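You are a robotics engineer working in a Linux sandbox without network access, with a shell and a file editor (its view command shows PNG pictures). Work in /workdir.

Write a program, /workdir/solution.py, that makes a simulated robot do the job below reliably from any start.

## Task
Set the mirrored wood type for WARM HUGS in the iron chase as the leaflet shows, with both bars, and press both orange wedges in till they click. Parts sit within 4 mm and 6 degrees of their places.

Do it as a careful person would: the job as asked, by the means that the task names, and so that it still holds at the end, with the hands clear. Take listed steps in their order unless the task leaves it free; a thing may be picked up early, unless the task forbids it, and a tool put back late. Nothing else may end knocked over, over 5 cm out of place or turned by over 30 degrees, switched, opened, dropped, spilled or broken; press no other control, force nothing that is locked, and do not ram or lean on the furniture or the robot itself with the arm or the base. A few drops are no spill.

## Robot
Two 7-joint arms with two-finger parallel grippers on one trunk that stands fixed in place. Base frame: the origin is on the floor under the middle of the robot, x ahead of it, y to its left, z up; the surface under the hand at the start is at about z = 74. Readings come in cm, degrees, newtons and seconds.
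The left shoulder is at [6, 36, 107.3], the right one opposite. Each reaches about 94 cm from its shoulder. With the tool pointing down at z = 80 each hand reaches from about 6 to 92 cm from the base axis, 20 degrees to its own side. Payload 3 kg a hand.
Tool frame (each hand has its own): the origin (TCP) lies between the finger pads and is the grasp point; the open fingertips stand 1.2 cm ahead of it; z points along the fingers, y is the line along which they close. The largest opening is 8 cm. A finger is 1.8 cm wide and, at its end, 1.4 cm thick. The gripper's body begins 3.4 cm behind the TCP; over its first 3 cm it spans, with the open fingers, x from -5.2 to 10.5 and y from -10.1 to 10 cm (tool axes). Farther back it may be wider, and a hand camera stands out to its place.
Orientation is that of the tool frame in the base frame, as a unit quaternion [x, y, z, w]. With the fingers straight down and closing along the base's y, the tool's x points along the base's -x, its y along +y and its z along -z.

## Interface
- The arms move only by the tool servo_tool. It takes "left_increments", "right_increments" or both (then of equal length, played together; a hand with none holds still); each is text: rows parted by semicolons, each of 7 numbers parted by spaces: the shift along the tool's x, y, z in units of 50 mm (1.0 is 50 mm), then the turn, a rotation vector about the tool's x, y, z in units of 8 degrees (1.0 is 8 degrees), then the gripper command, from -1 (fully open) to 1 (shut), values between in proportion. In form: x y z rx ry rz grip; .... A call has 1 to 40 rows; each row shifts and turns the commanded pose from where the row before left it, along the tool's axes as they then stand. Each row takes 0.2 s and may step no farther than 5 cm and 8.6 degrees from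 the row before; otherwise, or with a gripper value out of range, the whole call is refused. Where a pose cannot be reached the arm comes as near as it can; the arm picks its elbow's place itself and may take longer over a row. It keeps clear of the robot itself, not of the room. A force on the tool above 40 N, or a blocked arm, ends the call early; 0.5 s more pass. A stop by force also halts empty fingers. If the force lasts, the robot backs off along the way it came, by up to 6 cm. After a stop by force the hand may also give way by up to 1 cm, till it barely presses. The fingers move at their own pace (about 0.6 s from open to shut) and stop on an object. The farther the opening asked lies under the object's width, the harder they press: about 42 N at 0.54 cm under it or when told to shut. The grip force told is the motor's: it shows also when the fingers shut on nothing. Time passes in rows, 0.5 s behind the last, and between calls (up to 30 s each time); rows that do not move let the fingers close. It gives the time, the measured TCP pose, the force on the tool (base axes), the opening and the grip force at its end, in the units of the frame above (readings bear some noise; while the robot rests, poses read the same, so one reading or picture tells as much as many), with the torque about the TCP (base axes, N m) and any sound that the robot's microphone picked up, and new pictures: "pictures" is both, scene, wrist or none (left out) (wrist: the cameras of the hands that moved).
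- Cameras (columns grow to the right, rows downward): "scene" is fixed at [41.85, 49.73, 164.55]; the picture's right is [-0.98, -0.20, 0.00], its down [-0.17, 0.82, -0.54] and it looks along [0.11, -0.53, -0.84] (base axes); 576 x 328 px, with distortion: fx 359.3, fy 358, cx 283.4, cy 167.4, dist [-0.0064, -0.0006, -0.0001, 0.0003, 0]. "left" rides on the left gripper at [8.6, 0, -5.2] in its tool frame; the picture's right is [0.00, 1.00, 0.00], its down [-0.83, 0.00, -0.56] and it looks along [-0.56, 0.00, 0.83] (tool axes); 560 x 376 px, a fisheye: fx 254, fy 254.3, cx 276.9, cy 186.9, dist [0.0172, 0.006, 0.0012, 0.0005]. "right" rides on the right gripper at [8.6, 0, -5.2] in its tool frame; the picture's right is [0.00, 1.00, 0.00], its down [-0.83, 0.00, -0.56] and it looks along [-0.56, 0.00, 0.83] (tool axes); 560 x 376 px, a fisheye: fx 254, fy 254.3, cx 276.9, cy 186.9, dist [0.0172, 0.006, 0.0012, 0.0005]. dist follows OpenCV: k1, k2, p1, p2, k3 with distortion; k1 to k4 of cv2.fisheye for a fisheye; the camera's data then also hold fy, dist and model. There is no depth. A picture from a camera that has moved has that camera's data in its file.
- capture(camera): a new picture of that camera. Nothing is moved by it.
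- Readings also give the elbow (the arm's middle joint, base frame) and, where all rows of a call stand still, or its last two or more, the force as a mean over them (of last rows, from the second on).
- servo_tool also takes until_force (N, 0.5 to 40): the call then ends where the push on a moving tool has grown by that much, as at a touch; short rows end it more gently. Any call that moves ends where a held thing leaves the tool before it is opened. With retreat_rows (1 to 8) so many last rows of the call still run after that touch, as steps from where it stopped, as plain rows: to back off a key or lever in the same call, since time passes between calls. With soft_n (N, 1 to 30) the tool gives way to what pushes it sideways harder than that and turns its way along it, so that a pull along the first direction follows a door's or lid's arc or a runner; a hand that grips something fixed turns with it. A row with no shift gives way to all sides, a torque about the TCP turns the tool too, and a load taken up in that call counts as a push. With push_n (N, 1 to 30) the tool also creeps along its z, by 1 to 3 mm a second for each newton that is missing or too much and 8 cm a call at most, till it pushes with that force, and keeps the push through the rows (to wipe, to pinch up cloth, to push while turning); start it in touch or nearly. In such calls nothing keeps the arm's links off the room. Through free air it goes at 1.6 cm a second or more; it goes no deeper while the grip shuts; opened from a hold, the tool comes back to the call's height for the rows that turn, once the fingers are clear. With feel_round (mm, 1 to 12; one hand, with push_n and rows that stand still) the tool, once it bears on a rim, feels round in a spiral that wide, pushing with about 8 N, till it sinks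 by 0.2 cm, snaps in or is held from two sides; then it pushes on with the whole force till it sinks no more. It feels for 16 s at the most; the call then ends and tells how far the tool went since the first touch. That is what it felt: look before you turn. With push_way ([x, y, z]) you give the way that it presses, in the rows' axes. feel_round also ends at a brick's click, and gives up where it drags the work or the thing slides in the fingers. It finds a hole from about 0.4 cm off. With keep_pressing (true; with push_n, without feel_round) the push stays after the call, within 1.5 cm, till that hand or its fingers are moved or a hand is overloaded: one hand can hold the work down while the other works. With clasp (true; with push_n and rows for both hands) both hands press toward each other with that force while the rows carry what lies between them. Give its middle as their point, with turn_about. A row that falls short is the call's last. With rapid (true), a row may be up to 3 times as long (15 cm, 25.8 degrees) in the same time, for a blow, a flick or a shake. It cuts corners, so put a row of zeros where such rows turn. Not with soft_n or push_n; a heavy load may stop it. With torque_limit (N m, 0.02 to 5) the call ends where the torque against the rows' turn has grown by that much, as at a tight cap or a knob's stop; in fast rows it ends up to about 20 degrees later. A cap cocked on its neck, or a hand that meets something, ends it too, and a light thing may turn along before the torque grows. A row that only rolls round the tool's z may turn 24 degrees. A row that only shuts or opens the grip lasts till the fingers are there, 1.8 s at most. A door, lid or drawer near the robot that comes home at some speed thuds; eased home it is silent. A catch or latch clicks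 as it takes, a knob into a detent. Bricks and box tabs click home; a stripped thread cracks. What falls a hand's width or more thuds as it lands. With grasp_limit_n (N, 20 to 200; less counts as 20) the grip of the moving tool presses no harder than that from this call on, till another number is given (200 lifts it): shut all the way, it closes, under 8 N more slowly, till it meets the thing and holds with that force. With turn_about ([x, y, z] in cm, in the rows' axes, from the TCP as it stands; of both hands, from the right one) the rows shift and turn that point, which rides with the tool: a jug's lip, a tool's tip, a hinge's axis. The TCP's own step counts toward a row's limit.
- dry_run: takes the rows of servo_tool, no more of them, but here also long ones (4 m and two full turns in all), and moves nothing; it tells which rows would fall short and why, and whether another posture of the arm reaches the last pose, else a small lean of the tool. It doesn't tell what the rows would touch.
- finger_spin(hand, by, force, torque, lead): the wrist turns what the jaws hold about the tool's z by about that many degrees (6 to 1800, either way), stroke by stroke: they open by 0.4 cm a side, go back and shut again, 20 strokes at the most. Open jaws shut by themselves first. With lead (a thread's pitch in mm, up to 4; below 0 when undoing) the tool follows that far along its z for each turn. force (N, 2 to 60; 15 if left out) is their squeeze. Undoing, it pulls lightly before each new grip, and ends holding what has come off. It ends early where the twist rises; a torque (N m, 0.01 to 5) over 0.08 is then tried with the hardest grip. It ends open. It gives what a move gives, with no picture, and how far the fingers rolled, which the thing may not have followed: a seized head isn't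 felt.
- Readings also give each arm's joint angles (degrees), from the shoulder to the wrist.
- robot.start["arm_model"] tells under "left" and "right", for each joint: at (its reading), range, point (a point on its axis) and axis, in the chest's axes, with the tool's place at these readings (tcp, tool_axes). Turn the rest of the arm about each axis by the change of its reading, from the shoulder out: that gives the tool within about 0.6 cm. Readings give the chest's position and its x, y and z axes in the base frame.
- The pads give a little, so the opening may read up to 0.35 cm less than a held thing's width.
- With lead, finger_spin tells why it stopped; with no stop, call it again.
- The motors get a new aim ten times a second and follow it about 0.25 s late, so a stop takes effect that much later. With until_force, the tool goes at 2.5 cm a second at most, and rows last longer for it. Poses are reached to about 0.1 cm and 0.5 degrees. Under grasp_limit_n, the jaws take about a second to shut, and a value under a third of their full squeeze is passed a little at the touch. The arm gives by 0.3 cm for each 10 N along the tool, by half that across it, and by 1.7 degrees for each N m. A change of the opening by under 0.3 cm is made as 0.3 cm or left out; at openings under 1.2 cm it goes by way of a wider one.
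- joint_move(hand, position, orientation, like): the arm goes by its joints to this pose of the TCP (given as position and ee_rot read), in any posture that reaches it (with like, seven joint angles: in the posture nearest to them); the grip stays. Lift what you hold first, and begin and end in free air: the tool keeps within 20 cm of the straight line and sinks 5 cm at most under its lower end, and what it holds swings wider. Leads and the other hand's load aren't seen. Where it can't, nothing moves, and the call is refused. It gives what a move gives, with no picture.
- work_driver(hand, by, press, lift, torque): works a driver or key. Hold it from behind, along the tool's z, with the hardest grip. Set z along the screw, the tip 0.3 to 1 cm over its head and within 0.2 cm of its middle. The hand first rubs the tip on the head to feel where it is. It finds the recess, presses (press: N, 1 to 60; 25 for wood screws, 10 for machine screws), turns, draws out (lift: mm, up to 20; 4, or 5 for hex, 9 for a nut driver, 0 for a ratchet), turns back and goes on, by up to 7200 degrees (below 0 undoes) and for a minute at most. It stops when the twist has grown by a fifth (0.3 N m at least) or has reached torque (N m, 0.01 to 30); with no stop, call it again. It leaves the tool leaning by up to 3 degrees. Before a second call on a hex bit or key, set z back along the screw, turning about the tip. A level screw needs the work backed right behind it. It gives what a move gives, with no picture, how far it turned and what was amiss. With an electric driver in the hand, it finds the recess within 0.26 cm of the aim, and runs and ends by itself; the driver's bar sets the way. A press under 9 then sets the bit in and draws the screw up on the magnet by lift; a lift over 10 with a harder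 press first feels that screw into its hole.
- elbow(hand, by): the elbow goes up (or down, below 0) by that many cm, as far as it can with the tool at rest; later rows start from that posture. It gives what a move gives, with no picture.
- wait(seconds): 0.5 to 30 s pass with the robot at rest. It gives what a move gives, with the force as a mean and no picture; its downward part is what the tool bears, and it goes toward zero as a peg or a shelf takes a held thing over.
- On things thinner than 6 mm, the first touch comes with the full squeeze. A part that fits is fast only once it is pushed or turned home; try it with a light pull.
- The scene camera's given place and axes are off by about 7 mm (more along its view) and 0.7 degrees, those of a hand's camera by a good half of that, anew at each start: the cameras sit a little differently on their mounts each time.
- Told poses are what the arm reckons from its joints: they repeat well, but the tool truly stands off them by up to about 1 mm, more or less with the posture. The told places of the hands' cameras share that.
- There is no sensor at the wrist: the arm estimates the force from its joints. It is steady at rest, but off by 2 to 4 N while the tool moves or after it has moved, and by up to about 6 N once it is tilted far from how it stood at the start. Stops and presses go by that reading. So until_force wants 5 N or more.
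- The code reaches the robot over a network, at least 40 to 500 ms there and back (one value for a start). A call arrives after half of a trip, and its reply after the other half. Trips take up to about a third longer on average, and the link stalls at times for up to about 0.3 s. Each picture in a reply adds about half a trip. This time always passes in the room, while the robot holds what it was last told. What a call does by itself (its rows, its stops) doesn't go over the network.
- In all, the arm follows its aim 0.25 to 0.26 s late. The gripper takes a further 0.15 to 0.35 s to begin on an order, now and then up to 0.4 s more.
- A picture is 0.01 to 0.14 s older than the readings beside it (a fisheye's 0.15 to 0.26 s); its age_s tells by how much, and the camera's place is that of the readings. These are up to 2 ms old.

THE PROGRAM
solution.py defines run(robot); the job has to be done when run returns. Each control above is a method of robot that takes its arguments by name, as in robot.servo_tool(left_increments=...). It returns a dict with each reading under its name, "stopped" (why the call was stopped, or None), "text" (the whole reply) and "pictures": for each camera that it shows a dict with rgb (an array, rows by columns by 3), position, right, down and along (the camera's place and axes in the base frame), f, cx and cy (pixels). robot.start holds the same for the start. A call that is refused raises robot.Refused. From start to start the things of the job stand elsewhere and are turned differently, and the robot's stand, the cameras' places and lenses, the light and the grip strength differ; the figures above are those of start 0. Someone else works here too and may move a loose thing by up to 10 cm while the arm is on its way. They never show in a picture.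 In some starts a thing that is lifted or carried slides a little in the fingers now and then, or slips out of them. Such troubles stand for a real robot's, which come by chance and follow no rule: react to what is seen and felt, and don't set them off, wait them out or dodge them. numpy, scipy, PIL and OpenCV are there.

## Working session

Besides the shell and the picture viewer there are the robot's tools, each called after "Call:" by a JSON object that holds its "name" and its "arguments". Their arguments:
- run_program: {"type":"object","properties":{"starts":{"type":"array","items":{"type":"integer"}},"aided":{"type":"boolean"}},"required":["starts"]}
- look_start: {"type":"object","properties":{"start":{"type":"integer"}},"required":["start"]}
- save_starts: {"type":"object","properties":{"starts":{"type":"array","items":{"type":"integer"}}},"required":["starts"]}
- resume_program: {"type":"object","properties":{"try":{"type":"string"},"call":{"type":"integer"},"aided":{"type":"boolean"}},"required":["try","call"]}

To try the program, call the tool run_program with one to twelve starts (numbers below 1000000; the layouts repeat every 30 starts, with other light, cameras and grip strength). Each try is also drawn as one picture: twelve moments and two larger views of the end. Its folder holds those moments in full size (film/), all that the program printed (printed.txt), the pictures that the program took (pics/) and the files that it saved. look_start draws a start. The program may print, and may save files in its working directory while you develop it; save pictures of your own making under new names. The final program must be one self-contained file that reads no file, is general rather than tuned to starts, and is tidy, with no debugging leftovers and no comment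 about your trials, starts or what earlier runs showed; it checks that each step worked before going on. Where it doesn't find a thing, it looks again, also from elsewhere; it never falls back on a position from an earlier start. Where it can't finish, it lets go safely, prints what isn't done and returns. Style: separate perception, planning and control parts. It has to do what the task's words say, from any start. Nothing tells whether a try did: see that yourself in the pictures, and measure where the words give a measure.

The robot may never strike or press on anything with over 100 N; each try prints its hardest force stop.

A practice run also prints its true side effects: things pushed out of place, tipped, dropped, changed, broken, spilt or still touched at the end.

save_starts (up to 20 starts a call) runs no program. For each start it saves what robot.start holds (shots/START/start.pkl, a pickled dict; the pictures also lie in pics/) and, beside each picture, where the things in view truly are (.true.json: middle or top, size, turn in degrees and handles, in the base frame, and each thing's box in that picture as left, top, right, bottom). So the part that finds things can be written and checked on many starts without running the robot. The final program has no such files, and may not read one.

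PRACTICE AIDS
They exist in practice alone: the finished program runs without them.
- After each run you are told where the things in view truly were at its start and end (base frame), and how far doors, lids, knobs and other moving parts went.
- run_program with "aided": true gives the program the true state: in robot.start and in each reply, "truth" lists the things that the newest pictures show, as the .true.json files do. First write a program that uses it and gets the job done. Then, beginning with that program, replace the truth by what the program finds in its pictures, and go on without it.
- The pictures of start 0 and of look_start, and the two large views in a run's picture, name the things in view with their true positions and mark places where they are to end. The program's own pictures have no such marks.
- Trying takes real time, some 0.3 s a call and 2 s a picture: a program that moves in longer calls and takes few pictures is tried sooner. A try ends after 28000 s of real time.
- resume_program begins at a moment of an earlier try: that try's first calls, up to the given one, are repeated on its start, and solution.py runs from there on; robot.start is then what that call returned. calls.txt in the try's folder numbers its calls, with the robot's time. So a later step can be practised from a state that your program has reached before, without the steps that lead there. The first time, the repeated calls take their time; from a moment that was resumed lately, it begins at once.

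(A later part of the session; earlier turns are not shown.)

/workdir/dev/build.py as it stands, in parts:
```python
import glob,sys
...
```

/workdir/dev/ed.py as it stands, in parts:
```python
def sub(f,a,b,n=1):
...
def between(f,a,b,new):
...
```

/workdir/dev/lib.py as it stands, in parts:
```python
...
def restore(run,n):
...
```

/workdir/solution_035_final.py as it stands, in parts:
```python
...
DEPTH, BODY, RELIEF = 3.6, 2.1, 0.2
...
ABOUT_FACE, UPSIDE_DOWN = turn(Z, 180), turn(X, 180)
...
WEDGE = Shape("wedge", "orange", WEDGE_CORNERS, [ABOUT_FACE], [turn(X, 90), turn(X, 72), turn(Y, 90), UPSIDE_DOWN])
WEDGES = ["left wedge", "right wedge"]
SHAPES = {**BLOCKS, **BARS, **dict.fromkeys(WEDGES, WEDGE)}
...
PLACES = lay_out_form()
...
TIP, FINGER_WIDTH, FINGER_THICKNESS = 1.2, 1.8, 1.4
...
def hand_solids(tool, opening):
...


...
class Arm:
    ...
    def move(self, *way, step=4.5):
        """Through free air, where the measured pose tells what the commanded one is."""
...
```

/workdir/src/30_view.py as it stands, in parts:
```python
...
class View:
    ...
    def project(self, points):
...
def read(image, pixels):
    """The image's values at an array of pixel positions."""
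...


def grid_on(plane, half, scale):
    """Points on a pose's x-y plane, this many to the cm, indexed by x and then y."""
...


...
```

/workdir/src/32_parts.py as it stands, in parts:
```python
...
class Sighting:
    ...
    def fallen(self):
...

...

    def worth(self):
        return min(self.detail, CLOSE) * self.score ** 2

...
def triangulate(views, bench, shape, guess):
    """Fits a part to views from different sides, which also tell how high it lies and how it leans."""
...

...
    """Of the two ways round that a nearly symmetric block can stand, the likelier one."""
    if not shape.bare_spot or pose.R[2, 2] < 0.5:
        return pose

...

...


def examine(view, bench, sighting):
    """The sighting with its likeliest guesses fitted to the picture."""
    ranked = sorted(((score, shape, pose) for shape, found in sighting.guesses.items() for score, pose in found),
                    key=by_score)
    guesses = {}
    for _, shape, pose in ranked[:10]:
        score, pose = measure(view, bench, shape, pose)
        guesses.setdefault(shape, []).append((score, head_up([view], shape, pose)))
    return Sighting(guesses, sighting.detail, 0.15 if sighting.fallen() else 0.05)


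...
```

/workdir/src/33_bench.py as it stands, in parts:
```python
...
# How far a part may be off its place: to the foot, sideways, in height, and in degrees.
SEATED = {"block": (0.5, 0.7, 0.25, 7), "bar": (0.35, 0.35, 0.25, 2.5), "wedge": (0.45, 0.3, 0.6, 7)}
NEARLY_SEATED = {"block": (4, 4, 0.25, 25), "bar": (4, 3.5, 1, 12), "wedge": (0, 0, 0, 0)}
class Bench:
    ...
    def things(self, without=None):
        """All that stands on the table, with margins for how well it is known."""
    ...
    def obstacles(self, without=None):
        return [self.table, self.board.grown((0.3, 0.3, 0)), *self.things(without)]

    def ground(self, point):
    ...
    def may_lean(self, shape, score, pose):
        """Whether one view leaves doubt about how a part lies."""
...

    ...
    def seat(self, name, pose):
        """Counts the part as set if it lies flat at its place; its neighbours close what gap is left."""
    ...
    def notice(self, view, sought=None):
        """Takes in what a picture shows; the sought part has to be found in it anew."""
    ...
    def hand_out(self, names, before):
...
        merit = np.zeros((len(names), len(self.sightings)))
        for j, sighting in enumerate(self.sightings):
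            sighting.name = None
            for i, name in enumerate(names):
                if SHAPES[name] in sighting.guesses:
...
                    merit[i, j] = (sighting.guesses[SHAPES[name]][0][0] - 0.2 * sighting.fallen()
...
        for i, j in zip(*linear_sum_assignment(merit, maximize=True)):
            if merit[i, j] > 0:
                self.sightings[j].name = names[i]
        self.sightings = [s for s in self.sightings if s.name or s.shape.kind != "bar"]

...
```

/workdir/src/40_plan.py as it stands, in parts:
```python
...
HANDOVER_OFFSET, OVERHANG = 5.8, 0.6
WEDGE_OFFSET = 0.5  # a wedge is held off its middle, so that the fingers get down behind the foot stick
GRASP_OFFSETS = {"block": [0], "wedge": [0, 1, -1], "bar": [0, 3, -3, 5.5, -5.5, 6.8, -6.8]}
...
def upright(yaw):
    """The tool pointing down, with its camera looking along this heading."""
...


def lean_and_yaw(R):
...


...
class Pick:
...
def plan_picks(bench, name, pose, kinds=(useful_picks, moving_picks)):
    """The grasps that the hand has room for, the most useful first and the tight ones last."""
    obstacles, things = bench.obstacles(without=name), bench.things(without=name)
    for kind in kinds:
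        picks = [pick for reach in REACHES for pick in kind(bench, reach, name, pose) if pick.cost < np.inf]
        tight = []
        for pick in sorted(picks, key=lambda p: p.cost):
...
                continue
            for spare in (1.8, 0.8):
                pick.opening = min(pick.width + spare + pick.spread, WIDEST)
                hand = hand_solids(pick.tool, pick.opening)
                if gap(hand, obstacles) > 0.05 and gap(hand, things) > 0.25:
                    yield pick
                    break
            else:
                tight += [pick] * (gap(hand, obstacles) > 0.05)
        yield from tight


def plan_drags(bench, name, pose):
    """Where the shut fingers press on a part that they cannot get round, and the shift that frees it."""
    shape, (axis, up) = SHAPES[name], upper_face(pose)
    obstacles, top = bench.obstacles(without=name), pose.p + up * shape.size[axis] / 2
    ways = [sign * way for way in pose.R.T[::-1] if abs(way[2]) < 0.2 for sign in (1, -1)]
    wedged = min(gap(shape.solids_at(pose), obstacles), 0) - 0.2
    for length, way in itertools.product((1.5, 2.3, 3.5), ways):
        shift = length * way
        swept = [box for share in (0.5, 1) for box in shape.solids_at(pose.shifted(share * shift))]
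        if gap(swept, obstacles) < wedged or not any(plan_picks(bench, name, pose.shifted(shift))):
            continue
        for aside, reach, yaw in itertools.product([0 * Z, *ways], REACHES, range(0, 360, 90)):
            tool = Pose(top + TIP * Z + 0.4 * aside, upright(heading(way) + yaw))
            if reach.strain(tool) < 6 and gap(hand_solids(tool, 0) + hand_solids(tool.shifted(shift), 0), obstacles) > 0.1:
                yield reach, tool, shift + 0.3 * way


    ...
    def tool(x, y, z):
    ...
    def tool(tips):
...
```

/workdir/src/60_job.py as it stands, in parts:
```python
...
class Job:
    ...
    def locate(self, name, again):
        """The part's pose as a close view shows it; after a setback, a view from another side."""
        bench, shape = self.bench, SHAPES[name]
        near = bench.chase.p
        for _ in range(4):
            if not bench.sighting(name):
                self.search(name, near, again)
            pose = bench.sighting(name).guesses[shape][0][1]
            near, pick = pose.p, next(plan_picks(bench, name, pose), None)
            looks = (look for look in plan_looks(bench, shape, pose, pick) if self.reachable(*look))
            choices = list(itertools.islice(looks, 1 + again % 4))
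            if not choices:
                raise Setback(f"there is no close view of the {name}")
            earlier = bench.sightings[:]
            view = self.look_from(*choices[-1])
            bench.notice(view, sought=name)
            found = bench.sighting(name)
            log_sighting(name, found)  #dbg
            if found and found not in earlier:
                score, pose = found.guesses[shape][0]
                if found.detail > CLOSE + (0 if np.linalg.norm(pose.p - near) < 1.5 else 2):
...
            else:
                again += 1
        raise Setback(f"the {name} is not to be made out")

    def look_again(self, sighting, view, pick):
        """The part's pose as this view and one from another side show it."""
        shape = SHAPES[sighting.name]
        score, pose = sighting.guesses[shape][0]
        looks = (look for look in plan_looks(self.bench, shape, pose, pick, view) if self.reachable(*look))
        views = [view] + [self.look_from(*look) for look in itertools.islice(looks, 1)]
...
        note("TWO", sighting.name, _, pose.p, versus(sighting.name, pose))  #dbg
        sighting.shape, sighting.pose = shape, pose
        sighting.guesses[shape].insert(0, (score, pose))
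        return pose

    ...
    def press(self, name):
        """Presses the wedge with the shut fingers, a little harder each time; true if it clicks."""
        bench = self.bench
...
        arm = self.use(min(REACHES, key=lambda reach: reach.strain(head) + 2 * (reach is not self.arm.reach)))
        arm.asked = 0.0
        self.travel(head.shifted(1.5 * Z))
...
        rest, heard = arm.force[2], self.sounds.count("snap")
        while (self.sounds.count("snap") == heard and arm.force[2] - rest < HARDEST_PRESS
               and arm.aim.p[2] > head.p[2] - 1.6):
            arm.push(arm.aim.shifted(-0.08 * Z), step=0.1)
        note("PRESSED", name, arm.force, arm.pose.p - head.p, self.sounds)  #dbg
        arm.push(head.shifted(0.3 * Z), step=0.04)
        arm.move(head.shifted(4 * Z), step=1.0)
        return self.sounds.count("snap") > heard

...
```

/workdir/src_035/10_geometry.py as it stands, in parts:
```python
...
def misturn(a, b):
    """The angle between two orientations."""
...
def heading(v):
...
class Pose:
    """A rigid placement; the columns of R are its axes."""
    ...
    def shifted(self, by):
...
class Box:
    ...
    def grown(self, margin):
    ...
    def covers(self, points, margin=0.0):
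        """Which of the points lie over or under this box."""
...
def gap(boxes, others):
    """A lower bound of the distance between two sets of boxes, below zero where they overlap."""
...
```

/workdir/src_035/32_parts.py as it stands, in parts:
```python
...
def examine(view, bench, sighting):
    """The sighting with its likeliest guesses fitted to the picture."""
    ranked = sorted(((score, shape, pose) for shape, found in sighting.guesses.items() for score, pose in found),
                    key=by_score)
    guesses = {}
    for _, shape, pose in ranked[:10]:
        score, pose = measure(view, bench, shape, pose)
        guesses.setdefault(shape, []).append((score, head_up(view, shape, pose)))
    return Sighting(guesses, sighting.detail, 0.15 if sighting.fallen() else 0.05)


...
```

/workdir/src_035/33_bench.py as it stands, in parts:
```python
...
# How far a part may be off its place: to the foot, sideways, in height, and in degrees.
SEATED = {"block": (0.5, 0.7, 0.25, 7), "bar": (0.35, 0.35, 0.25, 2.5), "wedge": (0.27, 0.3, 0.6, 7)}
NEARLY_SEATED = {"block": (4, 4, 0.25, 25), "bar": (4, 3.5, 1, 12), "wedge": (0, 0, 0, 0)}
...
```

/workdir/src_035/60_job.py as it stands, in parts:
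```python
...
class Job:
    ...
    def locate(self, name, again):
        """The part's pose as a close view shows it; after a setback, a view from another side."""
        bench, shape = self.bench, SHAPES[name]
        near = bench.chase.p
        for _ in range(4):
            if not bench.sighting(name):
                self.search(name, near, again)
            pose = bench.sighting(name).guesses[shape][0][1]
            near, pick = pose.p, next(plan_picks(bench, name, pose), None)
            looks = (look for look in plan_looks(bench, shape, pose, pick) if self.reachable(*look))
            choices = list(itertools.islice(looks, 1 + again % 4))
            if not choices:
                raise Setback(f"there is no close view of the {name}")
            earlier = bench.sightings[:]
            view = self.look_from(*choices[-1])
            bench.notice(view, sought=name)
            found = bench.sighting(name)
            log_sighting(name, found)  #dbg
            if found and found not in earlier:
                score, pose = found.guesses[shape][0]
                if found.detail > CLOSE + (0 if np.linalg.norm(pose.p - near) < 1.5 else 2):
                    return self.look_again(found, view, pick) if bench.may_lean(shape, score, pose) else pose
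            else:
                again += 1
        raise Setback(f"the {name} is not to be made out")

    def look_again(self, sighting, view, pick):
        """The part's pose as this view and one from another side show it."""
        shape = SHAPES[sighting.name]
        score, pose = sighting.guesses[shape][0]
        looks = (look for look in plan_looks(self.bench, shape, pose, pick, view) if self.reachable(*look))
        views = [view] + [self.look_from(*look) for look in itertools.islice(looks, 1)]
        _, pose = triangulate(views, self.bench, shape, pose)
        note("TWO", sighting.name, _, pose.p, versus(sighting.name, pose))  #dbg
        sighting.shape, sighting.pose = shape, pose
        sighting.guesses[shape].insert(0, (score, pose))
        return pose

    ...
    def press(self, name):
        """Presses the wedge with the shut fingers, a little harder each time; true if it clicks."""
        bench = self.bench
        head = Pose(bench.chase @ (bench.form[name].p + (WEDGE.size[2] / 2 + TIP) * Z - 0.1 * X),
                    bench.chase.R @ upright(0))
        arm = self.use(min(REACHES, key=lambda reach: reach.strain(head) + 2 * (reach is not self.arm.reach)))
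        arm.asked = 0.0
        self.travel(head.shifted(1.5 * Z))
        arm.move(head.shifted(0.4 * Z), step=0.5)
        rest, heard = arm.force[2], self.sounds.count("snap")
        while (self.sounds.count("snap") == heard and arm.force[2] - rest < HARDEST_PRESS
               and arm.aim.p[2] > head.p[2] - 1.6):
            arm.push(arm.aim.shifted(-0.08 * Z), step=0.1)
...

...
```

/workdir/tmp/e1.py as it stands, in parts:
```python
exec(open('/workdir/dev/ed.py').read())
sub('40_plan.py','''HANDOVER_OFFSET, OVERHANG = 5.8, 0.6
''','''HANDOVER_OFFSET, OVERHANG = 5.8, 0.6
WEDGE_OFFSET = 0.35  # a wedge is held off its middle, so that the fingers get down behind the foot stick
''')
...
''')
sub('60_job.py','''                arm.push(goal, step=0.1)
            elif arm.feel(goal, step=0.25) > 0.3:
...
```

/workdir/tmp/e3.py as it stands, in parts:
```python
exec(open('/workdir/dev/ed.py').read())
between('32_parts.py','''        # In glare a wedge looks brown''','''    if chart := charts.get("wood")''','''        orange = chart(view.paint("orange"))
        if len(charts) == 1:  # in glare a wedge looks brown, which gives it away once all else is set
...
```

```bash
cd /workdir && git status 2>/dev/null | head -1; diff -rq src src_035; cat > tmp/e4.py <<'EOF'
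exec(open('/workdir/dev/ed.py').read())
# wedges
sub('33_bench.py','"wedge": (0.27, 0.3, 0.6, 7)}','"wedge": (0.45, 0.3, 0.6, 7)}')
sub('40_plan.py','WEDGE_OFFSET = 0.35','WEDGE_OFFSET = 0.5')
between('33_bench.py','''        """Gives each name to one sighting;''','''        for i, j in zip(*linear_sum''','''        """Gives each name to one sighting; between equals, to the one at its place or nearest to where it was."""
        merit = np.zeros((len(names), len(self.sightings)))
        for j, sighting in enumerate(self.sightings):
            sighting.name = None
            for i, name in enumerate(names):
                if SHAPES[name] in sighting.guesses:
                    place = self.chase @ PLACES[name].p
                    astray, away = (np.linalg.norm(sighting.pose.p - p) for p in (place, before.get(name, place)))
                    merit[i, j] = (sighting.guesses[SHAPES[name]][0][0] - 0.2 * sighting.fallen()
                                   + 0.02 / (1 + away) + 0.1 * (astray < 1.5) + 0.03 * (name == WEDGES[0]))
''')
sub('60_job.py','''        head = Pose(bench.chase @ (bench.form[name].p + (WEDGE.size[2] / 2 + TIP) * Z - 0.1 * X),
                    bench.chase.R @ upright(0))
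''','''        head = bench.chase @ Pose(PLACES[name].p + (WEDGE.size[2] / 2 + TIP + 0.1) * Z, upright(0))
''')
sub('60_job.py','''        arm.move(head.shifted(0.4 * Z), step=0.5)
''','''        arm.move(head.shifted(0.6 * Z), step=0.5)
''')
# the nearly symmetric S
sub('32_parts.py','''    def worth(self):
''','''    def reversible(self, shape):
        """Whether a standing block fits the picture nearly as well head down."""
        (best, pose), *others = self.guesses[shape]
        return shape.kind == "block" and pose.R[2, 2] > 0.5 and any(
            score > best - 0.025 and misturn(other.R, pose.R @ ABOUT_FACE) < 20 for score, other in others)

    def worth(self):
''')
between('32_parts.py','def head_up(','def examine','''def head_up(views, shape, pose):
    """Of the two ways round that a nearly symmetric block can stand, the likelier one."""
    if not shape.bare_spot or pose.R[2, 2] < 0.5:
        return pose

    def ink_at_spot(way):
        spot = grid_on(way @ Pose((*shape.bare_spot, BODY / 2 + RELIEF)), 0.04, 50)
        return sum(read(view.redness, view.project(spot)).mean() for view in views)

    return min((pose @ Pose(R=twin) for twin in shape.twins), key=ink_at_spot)


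''')
sub('32_parts.py','head_up(view, shape, pose)))','head_up([view], shape, pose)))')
sub('60_job.py','''                    return self.look_again(found, view, pick) if bench.may_lean(shape, score, pose) else pose
''','''                    in_doubt = bench.may_lean(shape, score, pose) or found.reversible(shape)
                    return self.look_again(found, view, pick) if in_doubt else pose
''')
sub('60_job.py','''        _, pose = triangulate(views, self.bench, shape, pose)
''','''        guesses = [pose] + [pose @ Pose(R=ABOUT_FACE)] * sighting.reversible(shape)
        _, pose = min((triangulate(views, self.bench, shape, guess) for guess in guesses), key=by_score)
        pose = head_up(views, shape, pose)
''')
# the fingers need room as they shut, too
sub('40_plan.py','''        for pick in sorted(picks, key=lambda p: p.cost):
''','''        for pick in sorted(picks, key=lambda p: p.cost):
            if gap(hand_solids(pick.tool, pick.width), obstacles) < 0.05:
                continue
''')
EOF
python tmp/e4.py && cat > tmp/t11.py <<'EOF'
exec(open('/workdir/dev/lib.py').read())
v,B=restore('038_start4015',47); print(B.table.pose.p-B.table.size/2*(1,0,-1),B.board.pose.p-B.board.size/2*(1,0,-1))
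pose=Pose((36.19,22.42,74.54),B.sighting('reglet').pose.R)
t=time.time()
for pk in itertools.islice(plan_picks(B,'reglet',pose),6): print(pk.reach.side,pk.purpose,pk.tool.p,lean_and_yaw(pk.tool.R),round(pk.cost,1),pk.opening, gap(hand_solids(pk.tool,pk.width),B.obstacles('reglet')))
print(time.time()-t)
for d in itertools.islice(plan_drags(B,'reglet',pose),3): print('drag',d[0].side,d[1].p,d[2])
print(time.time()-t)
EOF
python tmp/t11.py; grep -n "def gap" -A22 src/10_geometry.py
```

```text
Files src/30_view.py and src_035/30_view.py differ
Files src/32_parts.py and src_035/32_parts.py differ
Files src/40_plan.py and src_035/40_plan.py differ
Files src/60_job.py and src_035/60_job.py differ
[35.    3.25 73.92] [38.25  3.25 74.52]
left move [35.37 16.98 75.41] (array([ -1.58, -14.92,   0.  ]), -96.09393893802371) 81.8 4.062033500385974 0.11665436294544484
left move [35.24 15.68 75.41] (array([ -1.58, -14.92,   0.  ]), -96.09393893802371) 82.3 4.062033500385974 0.17531650808825816
left move [35.88 22.45 75.7 ] (array([ -1.58, -14.92,   0.  ]), -96.09393893802371) 83.0 4.062033500385974 0.26602637304451804
left move [36.2  25.44 75.7 ] (array([ -1.58, -14.92,   0.  ]), -96.09393893802371) 84.0 4.062033500385974 0.18392693836821827
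left move [35.56 19.47 75.7 ] (array([ -1.58, -14.92,   0.  ]), -96.09393893802371) 84.0 4.062033500385974 0.348125807720832
left move [35.35 16.67 75.37] (array([ 13.54, -16.18,   0.  ]), -94.10791981349607) 84.8 4.062033500385974 0.12047108200200896
0.2629995346069336
drag left [36.19 22.42 76.34] [-1.79  0.19 -0.  ]
drag left [36.19 22.42 76.34] [-1.79  0.19 -0.  ]
drag left [36.19 22.42 76.34] [-1.79  0.19 -0.  ]
0.27543139457702637
109:def gap(boxes, others):
110-    """A lower bound of the distance between two sets of boxes, below zero where they overlap."""
111-    (here, a, size_a), (there, b, size_b) = (
112-        [np.array(column) for column in zip(*((box.pose.p, box.pose.R.T, box.size) for box in group))]
113-        for group in (boxes, others))
114-    a, b = np.broadcast_arrays(a[:, None], b[None])
115-    crossed = np.cross(a[:, :, :, None], b[:, :, None]).reshape(*a.shape[:2], 9, 3)
116-    crossed = np.where(np.linalg.norm(crossed, axis=-1, keepdims=True) > 1e-3, unit(crossed), a[:, :, :1])
117-    axes = np.concatenate([a, b, crossed], axis=2)
118-    reach = sum((np.abs(axes @ frame.swapaxes(-1, -2)) * size[..., None, :]).sum(-1)
119-                for frame, size in ((a, size_a[:, None]), (b, size_b[None]))) / 2
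120-    apart = np.abs((axes * (there[None] - here[:, None])[:, :, None]).sum(-1))
121-    return float((apart - reach).max(-1).min())
122-
123-
```

```bash
cd /workdir && cat > tmp/e5.py <<'EOF'
exec(open('/workdir/dev/ed.py').read())
sub('33_bench.py','''        return [self.table, self.board.grown((0.3, 0.3, 0)), *self.things(without)]
''','''        return [box.grown((0.3, 0.3, 0)) for box in (self.table, self.board)] + self.things(without)
''')
sub('40_plan.py','''        if gap(swept, obstacles) < wedged or not any(plan_picks(bench, name, pose.shifted(shift))):
            continue
''','''        if (not bench.table.covers(pose.p + shift, -1) or gap(swept, obstacles) < wedged
                or not any(plan_picks(bench, name, pose.shifted(shift)))):
            continue
''')
EOF
python tmp/e5.py && python tmp/t11.py | cut -c1-150; grep -n "def covers" -A6 src/10_geometry.py
cat > tmp/t12.py <<'EOF'
exec(open('/workdir/dev/lib.py').read())
v,B=restore('038_start4015',62); B.notice(v,'S'); s=B.sighting('S'); sh=SHAPES['S']
print(s.reversible(sh),[(round(float(a),3),round(heading(p.R[:,0]))) for a,p in s.guesses[sh]])
v,B=restore('038_start4014',78); B.notice(v,'left wedge'); print([(s.name,s.pose.p) for s in B.sightings]); s=B.sighting('left wedge'); print(s.reversible(WEDGE),B.seat('left wedge',s.pose))
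for n in (88,89,90,91):
    v,B=restore('038_start4014',n)
    if B.in_hand: continue
    B.notice(v,'left wedge'); print(n,[(s.name,s.pose.p) for s in B.sightings])
EOF
python tmp/t12.py; python dev/build.py
```

```text
[35.    3.25 73.92] [38.25  3.25 74.52]
left move [35.24 15.68 75.41] (array([ -1.58, -14.92,   0.  ]), -96.09393893802371) 82.3 4.062033500385974 0.0741718410331309
left move [35.88 22.45 75.7 ] (array([ -1.58, -14.92,   0.  ]), -96.09393893802371) 83.0 4.062033500385974 0.18796742943915312
left move [36.2  25.44 75.7 ] (array([ -1.58, -14.92,   0.  ]), -96.09393893802371) 84.0 4.062033500385974 0.10586799476285336
left move [35.56 19.47 75.7 ] (array([ -1.58, -14.92,   0.  ]), -96.09393893802371) 84.0 4.062033500385974 0.2700668641154671
left move [35.3  16.98 75.7 ] (array([ -1.58, -14.92,   0.  ]), -96.09393893802371) 84.8 4.062033500385974 0.3384830596790529
left move [35.16 15.69 75.7 ] (array([ -1.58, -14.92,   0.  ]), -96.09393893802371) 85.3 4.062033500385974 0.3740594813721021
0.282090425491333
drag left [36.19 22.42 76.34] [0.19 1.79 0.  ]
drag left [36.19 22.42 76.34] [0.19 1.79 0.  ]
drag left [36.19 22.42 76.34] [0.19 1.79 0.  ]
0.48079848289489746
85:    def covers(self, points, margin=0.0):
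86-        """Which of the points lie over or under this box."""
87-        local = self.pose.inverse() @ points
88-        return (np.abs(local[..., :2]) < self.size[:2] / 2 + margin).all(-1)
89-
90-    def blocks(self, eye, points):
91-        """Which of the points this box hides from the eye."""
True [(0.887, -95), (0.886, 85)]
[('right wedge', array([ 34.48, -15.07,  75.6 ])), (None, array([ 33.03, -10.62,  75.65])), ('left wedge', array([45.95, 12.31, 76.05]))]
False True
2398 lines
```

Call:
{"name": "run_program", "arguments": {"starts": [4014,4015,4017,4018,4019,4021,4022,4023], "aided": true}}

```text
start 4014: the program ran to its end; ended at 868 s after 517 calls; force stops 0; side effects: none; picture: runs/039_start4014/film.png
truly, at the start (base frame, cm): letter w block middle [62.2, -20.7, 75.8], turned -34.0 degrees; letter a block middle [57.8, 41.1, 75.8], turned 21.0 degrees; letter r block middle [55.5, -26.3, 75.8], turned 101.0 degrees; letter m block middle [43.0, 32.3, 75.8], turned 106.0 degrees; heart block middle [53.6, 35.6, 75.8], turned -57.0 degrees; brown reglet bar middle [33.8, 12.8, 75.4], turned 98.0 degrees; fir block middle [35.1, -2.8, 75.8], turned -93.0 degrees; letter h block middle [36.6, 39.4, 75.8], turned 110.0 degrees; letter u block middle [55.4, -9.2, 75.8], turned -135.0 degrees; letter g block middle [61.1, 30.9, 75.8], turned -65.0 degrees; letter s block middle [61.0, 5.3, 75.8], turned -173.0 degrees; snowflake block middle [29.0, 6.9, 75.8], turned -172.0 degrees; blue foot stick middle [41.2, -27.4, 75.4], turned -28.0 degrees; orange quoin wedge middle [47.9, 43.1, 75.3], turned 64.0 degrees; orange quoin wedge middle [34.9, -14.8, 75.3], turned -65.0 degrees; letterpress leaflet middle [77.3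, 10.1, 87.3], turned -84.0 degrees
truly, at the end (base frame, cm): letter w block middle [54.2, 2.4, 76.2], turned -90.0 degrees; letter a block middle [54.3, 6.0, 76.2], turned -90.0 degrees; letter r block middle [54.3, 8.8, 76.2], turned -90.0 degrees; letter m block middle [54.3, 11.9, 76.2], turned -90.0 degrees; heart block middle [54.3, 14.8, 76.2], turned -90.0 degrees; brown reglet bar middle [51.9, 8.2, 75.8], turned 90.0 degrees; fir block middle [49.4, 1.4, 76.2], turned -90.0 degrees; letter h block middle [49.4, 3.9, 76.2], turned -90.0 degrees; letter u block middle [49.5, 6.6, 76.2], turned -90.0 degrees; letter g block middle [49.5, 9.2, 76.2], turned -90.0 degrees; letter s block middle [49.5, 11.6, 76.2], turned -90.0 degrees; snowflake block middle [49.5, 14.3, 76.2], turned -90.0 degrees; blue foot stick middle [47.1, 8.0, 75.8], turned -90.0 degrees; orange quoin wedge middle [45.6, 12.3, 76.0], turned 90.0 degrees; orange quoin wedge middle [45.6, 3.9, 76.0], turned 89.0 degrees; green project board middle [45.8, 8.0, 74.3], turned -90.0 degrees
The form is set and locked.

start 4015: the program ran to its end; ended at 1201 s after 634 calls; force stops 0; side effects: none; picture: runs/039_start4015/film.png
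truly, at the start (base frame, cm): letter w block middle [72.2, -27.1, 75.8], turned -163.0 degrees; letter a block middle [66.7, 35.8, 75.8], turned 65.0 degrees; letter r block middle [40.5, -17.5, 75.8], turned 50.0 degrees; letter m block middle [55.2, 37.8, 75.8], turned 19.0 degrees; heart block middle [66.2, 22.0, 75.8], turned 97.0 degrees; brown reglet bar middle [36.3, 22.4, 74.6], turned 84.0 degrees; fir block middle [60.4, -11.8, 75.8], turned -154.0 degrees; letter h block middle [52.0, 17.4, 75.8], turned 42.0 degrees; letter u block middle [71.1, -11.2, 75.8], turned 61.0 degrees; letter g block middle [68.7, 26.1, 75.8], turned -84.0 degrees; letter s block middle [65.3, -17.7, 75.8], turned 86.0 degrees; snowflake block middle [48.7, 37.0, 75.8], turned 130.0 degrees; blue foot stick middle [42.5, 8.8, 75.4], turned 91.0 degrees; orange quoin wedge middle [45.2, 30.1, 75.3], turned -169.0 degrees; orange quoin wedge middle [49.4, -13.1, 75.3], turned -73.0 degrees; green project board middle [55.8, 3.0, 74.3], turned -90.0 degrees
truly, at the end (base frame, cm): letter w block middle [64.3, -2.6, 76.2], turned -91.0 degrees; letter a block middle [64.3, 1.0, 76.2], turned -91.0 degrees; letter r block middle [64.4, 3.8, 76.2], turned -91.0 degrees; letter m block middle [64.4, 6.9, 76.2], turned -90.0 degrees; heart block middle [64.4, 9.8, 76.2], turned -90.0 degrees; brown reglet bar middle [62.0, 3.1, 75.8], turned 90.0 degrees; fir block middle [59.5, -3.6, 76.2], turned -90.0 degrees; letter h block middle [59.5, -1.0, 76.2], turned -90.0 degrees; letter u block middle [59.5, 1.7, 76.2], turned -90.0 degrees; letter g block middle [59.6, 4.3, 76.2], turned -90.0 degrees; letter s block middle [59.6, 6.7, 76.2], turned -90.0 degrees; snowflake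 block middle [59.6, 9.3, 76.2], turned -90.0 degrees; blue foot stick middle [57.1, 3.2, 75.8], turned 90.0 degrees; orange quoin wedge middle [55.7, 7.4, 76.0], turned -90.0 degrees; orange quoin wedge middle [55.7, -1.0, 76.0], turned 89.0 degrees
The form is set and locked.

start 4017: the program ran to its end; ended at 1078 s after 532 calls; force stops 0; side effects: none; picture: runs/039_start4017/film.png
truly, at the start (base frame, cm): letter w block middle [72.6, -25.5, 75.8], turned -175.0 degrees; letter a block middle [78.6, 33.1, 75.7], turned 110.0 degrees; letter r block middle [64.8, -13.0, 75.8], turned -150.0 degrees; letter m block middle [42.4, 13.8, 75.6], turned -72.0 degrees; heart block middle [74.6, 22.5, 75.8], turned -28.0 degrees; brown reglet bar middle [49.9, 22.1, 75.4], turned 14.0 degrees; fir block middle [49.6, 0.9, 75.8], turned 9.0 degrees; letter h block middle [61.6, 39.9, 75.8], turned -62.0 degrees; letter u block middle [75.8, 12.1, 75.8], turned -149.0 degrees; letter g block middle [72.7, 32.0, 75.8], turned 97.0 degrees; letter s block middle [71.1, -14.2, 75.8], turned 15.0 degrees; snowflake block middle [50.9, 33.5, 75.8], turned 12.0 degrees; blue foot stick middle [54.0, -9.9, 75.4], turned 121.0 degrees; orange quoin wedge middle [54.9, 39.1, 75.3], turned 54.0 degrees; orange quoin wedge middle [58.8, -22.5, 75.3], turned -137.0 degrees; iron chase middle [65.3, 8.0, 75.4], turned -90.0 degrees
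truly, at the end (base frame, cm): letter w block middle [69.4, 2.3, 76.2], turned -90.0 degrees; letter a block middle [69.3, 5.9, 76.2], turned -89.0 degrees; letter r block middle [69.3, 8.7, 76.2], turned -89.0 degrees; letter m block middle [69.3, 11.8, 76.2], turned -89.0 degrees; heart block middle [69.2, 14.7, 76.2], turned -89.0 degrees; brown reglet bar middle [66.9, 8.1, 75.8], turned 91.0 degrees; fir block middle [64.5, 1.3, 76.2], turned -89.0 degrees; letter h block middle [64.5, 3.8, 76.2], turned -89.0 degrees; letter u block middle [64.5, 6.5, 76.2], turned -90.0 degrees; letter g block middle [64.5, 9.1, 76.2], turned -89.0 degrees; letter s block middle [64.5, 11.5, 76.2], turned -89.0 degrees; snowflake block middle [64.4, 14.1, 76.2], turned -90.0 degrees; blue foot stick middle [62.1, 7.9, 75.8], turned 91.0 degrees; orange quoin wedge middle [60.6, 12.1, 76.0], turned 91.0 degrees; orange quoin wedge middle [60.7, 3.7, 76.0], turned 90.0 degrees
A: the fingers met something at the A
snowflake: stopped in row 10 (left hand): the held thing left the tool; the commanded pose is now the measured one
The form is set and locked.

start 4018: the program ran to its end; ended at 920 s after 515 calls; force stops 0; side effects: none; picture: runs/039_start4018/film.png
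truly, at the start (base frame, cm): letter w block middle [79.9, -32.0, 75.5], turned -4.0 degrees; letter a block middle [71.7, 24.1, 75.8], turned 50.0 degrees; letter r block middle [47.0, -9.7, 75.8], turned 179.0 degrees; letter m block middle [58.3, 29.2, 75.8], turned -136.0 degrees; heart block middle [76.4, 9.1, 75.8], turned -15.0 degrees; brown reglet bar middle [55.1, -23.2, 75.4], turned -103.0 degrees; fir block middle [51.1, 6.0, 75.8], turned 161.0 degrees; letter h block middle [46.4, 25.1, 75.8], turned 91.0 degrees; letter u block middle [73.7, -18.9, 75.8], turned 14.0 degrees; letter g block middle [90.4, 23.2, 75.2], turned -162.0 degrees; letter s block middle [74.7, -33.2, 75.8], turned -149.0 degrees; snowflake block middle [64.7, -16.8, 75.8], turned 14.0 degrees; blue foot stick middle [44.3, 6.1, 75.4], turned 83.0 degrees; orange quoin wedge middle [59.2, 15.2, 75.3], turned -146.0 degrees; orange quoin wedge middle [55.2, -5.5, 75.3], turned 82.0 degrees; iron chase middle [65.3, -2.0, 75.4], turned -90.0 degrees
truly, at the end (base frame, cm): letter w block middle [69.2, -7.5, 76.2], turned -90.0 degrees; letter a block middle [69.2, -4.0, 76.2], turned -90.0 degrees; letter r block middle [69.2, -1.2, 76.2], turned -90.0 degrees; letter m block middle [69.2, 1.9, 76.2], turned -90.0 degrees; heart block middle [69.2, 4.8, 76.2], turned -90.0 degrees; brown reglet bar middle [66.8, -2.0, 75.8], turned -90.0 degrees; fir block middle [64.4, -8.6, 76.2], turned -90.0 degrees; letter h block middle [64.4, -6.1, 76.2], turned -90.0 degrees; letter u block middle [64.4, -3.4, 76.2], turned -90.0 degrees; letter g block middle [64.4, -0.8, 76.2], turned -90.0 degrees; letter s block middle [64.4, 1.6, 76.2], turned -90.0 degrees; snowflake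 block middle [64.4, 4.3, 76.2], turned -90.0 degrees; blue foot stick middle [62.0, -2.0, 75.8], turned 90.0 degrees; orange quoin wedge middle [60.5, 2.3, 76.0], turned 91.0 degrees; orange quoin wedge middle [60.6, -6.1, 76.0], turned 90.0 degrees
The form is set and locked.

start 4019: the program ran to its end; ended at 852 s after 552 calls; force stops 0; side effects: none; picture: runs/039_start4019/film.png
truly, at the start (base frame, cm): letter w block middle [77.5, -27.5, 75.8], turned -34.0 degrees; letter a block middle [83.2, 22.6, 75.2], turned 143.0 degrees; letter r block middle [46.3, -3.1, 75.8], turned -79.0 degrees; letter m block middle [65.4, 21.8, 75.8], turned 11.0 degrees; heart block middle [70.6, 30.3, 75.8], turned -169.0 degrees; brown reglet bar middle [50.8, 9.5, 75.4], turned -88.0 degrees; fir block middle [63.8, -16.8, 75.8], turned 2.0 degrees; letter h block middle [53.7, 32.0, 75.8], turned 35.0 degrees; letter u block middle [75.1, -8.7, 75.8], turned -7.0 degrees; letter g block middle [74.3, 20.4, 75.8], turned -64.0 degrees; letter s block middle [71.8, -21.7, 75.8], turned 121.0 degrees; snowflake block middle [42.2, 9.8, 75.5], turned 79.0 degrees; blue foot stick middle [55.9, -36.0, 75.4], turned 6.0 degrees; orange quoin wedge middle [57.8, 19.8, 75.3], turned 62.0 degrees; orange quoin wedge middle [44.8, 2.9, 75.3], turned -42.0 degrees; green project board middle [60.8, -2.0, 74.3], turned -90.0 degrees
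truly, at the end (base frame, cm): letter w block middle [69.2, -7.7, 76.2], turned -90.0 degrees; letter a block middle [69.2, -4.0, 76.2], turned -90.0 degrees; letter r block middle [69.2, -1.2, 76.2], turned -90.0 degrees; letter m block middle [69.2, 1.9, 76.2], turned -90.0 degrees; heart block middle [69.2, 4.8, 76.2], turned -90.0 degrees; brown reglet bar middle [66.8, -1.9, 75.8], turned -90.0 degrees; fir block middle [64.3, -8.7, 76.2], turned -90.0 degrees; letter h block middle [64.3, -6.1, 76.2], turned -90.0 degrees; letter u block middle [64.3, -3.4, 76.2], turned -90.0 degrees; letter g block middle [64.3, -0.8, 76.2], turned -90.0 degrees; letter s block middle [64.3, 1.6, 76.2], turned -90.0 degrees; snowflake block middle [64.4, 4.3, 76.2], turned -90.0 degrees; blue foot stick middle [61.9, -1.9, 75.8], turned 90.0 degrees; orange quoin wedge middle [60.5, 2.3, 76.0], turned 90.0 degrees; orange quoin wedge middle [60.5, -6.1, 76.0], turned 90.0 degrees
snowflake: the snowflake is not at its place yet
The form is set and locked.

start 4021: the program ran to its end; ended at 947 s after 504 calls; force stops 0; side effects: none; picture: runs/039_start4021/film.png
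truly, at the start (base frame, cm): letter w block middle [74.0, -19.3, 75.6], turned -96.0 degrees; letter a block middle [74.7, 41.8, 75.5], turned -128.0 degrees; letter r block middle [42.8, -3.2, 75.8], turned -155.0 degrees; letter m block middle [43.0, 10.0, 75.8], turned 28.0 degrees; heart block middle [71.8, 17.7, 75.8], turned -21.0 degrees; brown reglet bar middle [40.6, 33.2, 75.4], turned 69.0 degrees; fir block middle [69.8, -28.8, 75.6], turned 151.0 degrees; letter h block middle [50.0, 43.1, 75.8], turned 90.0 degrees; letter u block middle [66.3, -9.9, 75.8], turned 49.0 degrees; letter g block middle [70.7, 30.6, 75.8], turned -21.0 degrees; letter s block middle [68.7, -23.0, 75.8], turned -172.0 degrees; snowflake block middle [59.1, 43.2, 75.8], turned -118.0 degrees; blue foot stick middle [54.1, -26.6, 75.4], turned -129.0 degrees; orange quoin wedge middle [50.3, 7.3, 75.3], turned -55.0 degrees; orange quoin wedge middle [36.5, -9.2, 74.7], turned 104.0 degrees; iron chase middle [60.3, 8.0, 75.4], turned -90.0 degrees
truly, at the end (base frame, cm): letter w block middle [64.2, 2.4, 76.2], turned -90.0 degrees; letter a block middle [64.2, 5.9, 76.2], turned -90.0 degrees; letter r block middle [64.2, 8.7, 76.2], turned -90.0 degrees; letter m block middle [64.2, 11.8, 76.2], turned -90.0 degrees; heart block middle [64.2, 14.7, 76.2], turned -90.0 degrees; brown reglet bar middle [61.8, 8.1, 75.8], turned 90.0 degrees; fir block middle [59.4, 1.4, 76.2], turned -90.0 degrees; letter h block middle [59.4, 3.9, 76.2], turned -90.0 degrees; letter u block middle [59.4, 6.6, 76.2], turned -90.0 degrees; letter g block middle [59.4, 9.2, 76.2], turned -90.0 degrees; letter s block middle [59.4, 11.6, 76.2], turned -90.0 degrees; snowflake block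 middle [59.4, 14.2, 76.2], turned -90.0 degrees; blue foot stick middle [57.0, 8.0, 75.8], turned -90.0 degrees; orange quoin wedge middle [55.6, 3.8, 76.0], turned 90.0 degrees; orange quoin wedge middle [55.6, 12.2, 76.0], turned 90.0 degrees
The form is set and locked.

start 4022: the program ran to its end; ended at 1001 s after 559 calls; force stops 0; side effects: none; picture: runs/039_start4022/film.png
truly, at the start (base frame, cm): letter w block middle [76.3, -12.5, 75.8], turned -98.0 degrees; letter a block middle [75.6, 40.2, 75.8], turned -161.0 degrees; letter r block middle [55.4, -6.4, 75.8], turned 153.0 degrees; letter m block middle [56.7, 41.9, 75.8], turned 63.0 degrees; heart block middle [76.1, 25.6, 75.8], turned 102.0 degrees; brown reglet bar middle [57.2, 22.4, 75.4], turned 168.0 degrees; fir block middle [65.2, -26.8, 75.8], turned 7.0 degrees; letter h block middle [49.7, 33.0, 75.8], turned -151.0 degrees; letter u block middle [73.7, -4.8, 75.8], turned 127.0 degrees; letter g block middle [76.7, 12.9, 75.8], turned 15.0 degrees; letter s block middle [66.4, -19.5, 75.8], turned 109.0 degrees; snowflake block middle [43.9, 8.6, 75.8], turned -126.0 degrees; blue foot stick middle [40.9, -3.2, 74.6], turned 81.0 degrees; orange quoin wedge middle [44.4, 20.1, 75.3], turned -178.0 degrees; orange quoin wedge middle [50.5, 7.3, 75.3], turned 131.0 degrees; iron chase middle [65.3, 8.0, 75.4], turned -90.0 degrees
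truly, at the end (base frame, cm): letter w block middle [69.2, 2.4, 76.2], turned -90.0 degrees; letter a block middle [69.2, 5.9, 76.2], turned -90.0 degrees; letter r block middle [69.2, 8.7, 76.2], turned -90.0 degrees; letter m block middle [69.2, 11.8, 76.2], turned -90.0 degrees; heart block middle [69.2, 14.7, 76.2], turned -90.0 degrees; brown reglet bar middle [66.8, 8.1, 75.8], turned 90.0 degrees; fir block middle [64.4, 1.3, 76.2], turned -90.0 degrees; letter h block middle [64.4, 3.9, 76.2], turned -90.0 degrees; letter u block middle [64.4, 6.6, 76.2], turned -90.0 degrees; letter g block middle [64.4, 9.2, 76.2], turned -90.0 degrees; letter s block middle [64.4, 11.6, 76.2], turned -90.0 degrees; snowflake block middle [64.4, 14.2, 76.2], turned -90.0 degrees; blue foot stick middle [62.0, 8.1, 75.8], turned 90.0 degrees; orange quoin wedge middle [60.5, 12.2, 76.0], turned 91.0 degrees; orange quoin wedge middle [60.6, 3.8, 76.0], turned 90.0 degrees
heart: stopped in row 3 (left hand): the held thing left the tool; the commanded pose is now the measured one
fir: stopped in row 6 (right hand): the held thing left the tool; the commanded pose is now the measured one
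The form is set and locked.

start 4023: the program ran to its end; ended at 1176 s after 609 calls; force stops 0; side effects: none; picture: runs/039_start4023/film.png
truly, at the start (base frame, cm): letter w block middle [72.5, -15.6, 75.8], turned 43.0 degrees; letter a block middle [82.0, 32.8, 75.2], turned 140.0 degrees; letter r block middle [47.8, -22.3, 75.8], turned 110.0 degrees; letter m block middle [54.6, 37.8, 75.8], turned 73.0 degrees; heart block middle [68.3, 36.6, 75.8], turned -71.0 degrees; brown reglet bar middle [50.5, 25.9, 75.4], turned -131.0 degrees; fir block middle [64.9, -31.7, 75.8], turned -175.0 degrees; letter h block middle [78.2, 38.6, 75.8], turned 103.0 degrees; letter u block middle [76.7, 15.7, 75.8], turned -91.0 degrees; letter g block middle [71.5, 20.3, 75.8], turned 110.0 degrees; letter s block middle [76.7, -22.0, 75.8], turned 174.0 degrees; snowflake block middle [44.9, 16.0, 75.8], turned -121.0 degrees; blue foot stick middle [47.7, -6.4, 75.4], turned -107.0 degrees; orange quoin wedge middle [59.8, 37.1, 75.3], turned -131.0 degrees; orange quoin wedge middle [64.9, -23.7, 75.3], turned -124.0 degrees; iron chase middle [65.3, 3.0, 75.4], turned -90.0 degrees
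truly, at the end (base frame, cm): letter w block middle [69.3, -2.7, 76.2], turned -90.0 degrees; letter a block middle [69.3, 0.9, 76.2], turned -90.0 degrees; letter r block middle [69.3, 3.7, 76.2], turned -90.0 degrees; letter m block middle [69.3, 6.8, 76.2], turned -90.0 degrees; heart block middle [69.3, 9.7, 76.2], turned -90.0 degrees; brown reglet bar middle [66.9, 3.1, 75.8], turned -90.0 degrees; fir block middle [64.5, -3.6, 76.2], turned -90.0 degrees; letter h block middle [64.5, -1.1, 76.2], turned -90.0 degrees; letter u block middle [64.5, 1.6, 76.2], turned -90.0 degrees; letter g block middle [64.5, 4.2, 76.2], turned -90.0 degrees; letter s block middle [64.5, 6.6, 76.2], turned -90.0 degrees; snowflake block middle [64.5, 9.2, 76.2], turned -90.0 degrees; blue foot stick middle [62.0, 3.0, 75.8], turned -90.0 degrees; orange quoin wedge middle [60.6, 7.3, 76.0], turned 90.0 degrees; orange quoin wedge middle [60.6, -1.1, 76.0], turned 91.0 degrees
M: stopped in row 6 (left hand): the held thing left the tool; the commanded pose is now the measured one
H: stopped in row 12 (left hand): the held thing left the tool; the commanded pose is now the measured one
The form is set and locked.
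```

```bash
cd /workdir && python dev/build.py final && python dev/lint.py; rm -rf src_040; cp -r src src_040; cp solution.py solution_040_final.py; wc -l solution.py; grep -n -i -E "truth|debug|drill|trial|open\(|pickle|imwrite|savez" solution.py | head -20
```

```text
2293 lines
unused def run
unused def __matmul__
unused def __call__
unused local moving_picks bench
longest 124 0
2293 solution.py
1329:WEDGE_TRIALS = (0, 0.08, -0.08, 0.16, -0.16, 0.24, -0.24)
1684:        return map(wedge_way, WEDGE_TRIALS)
```

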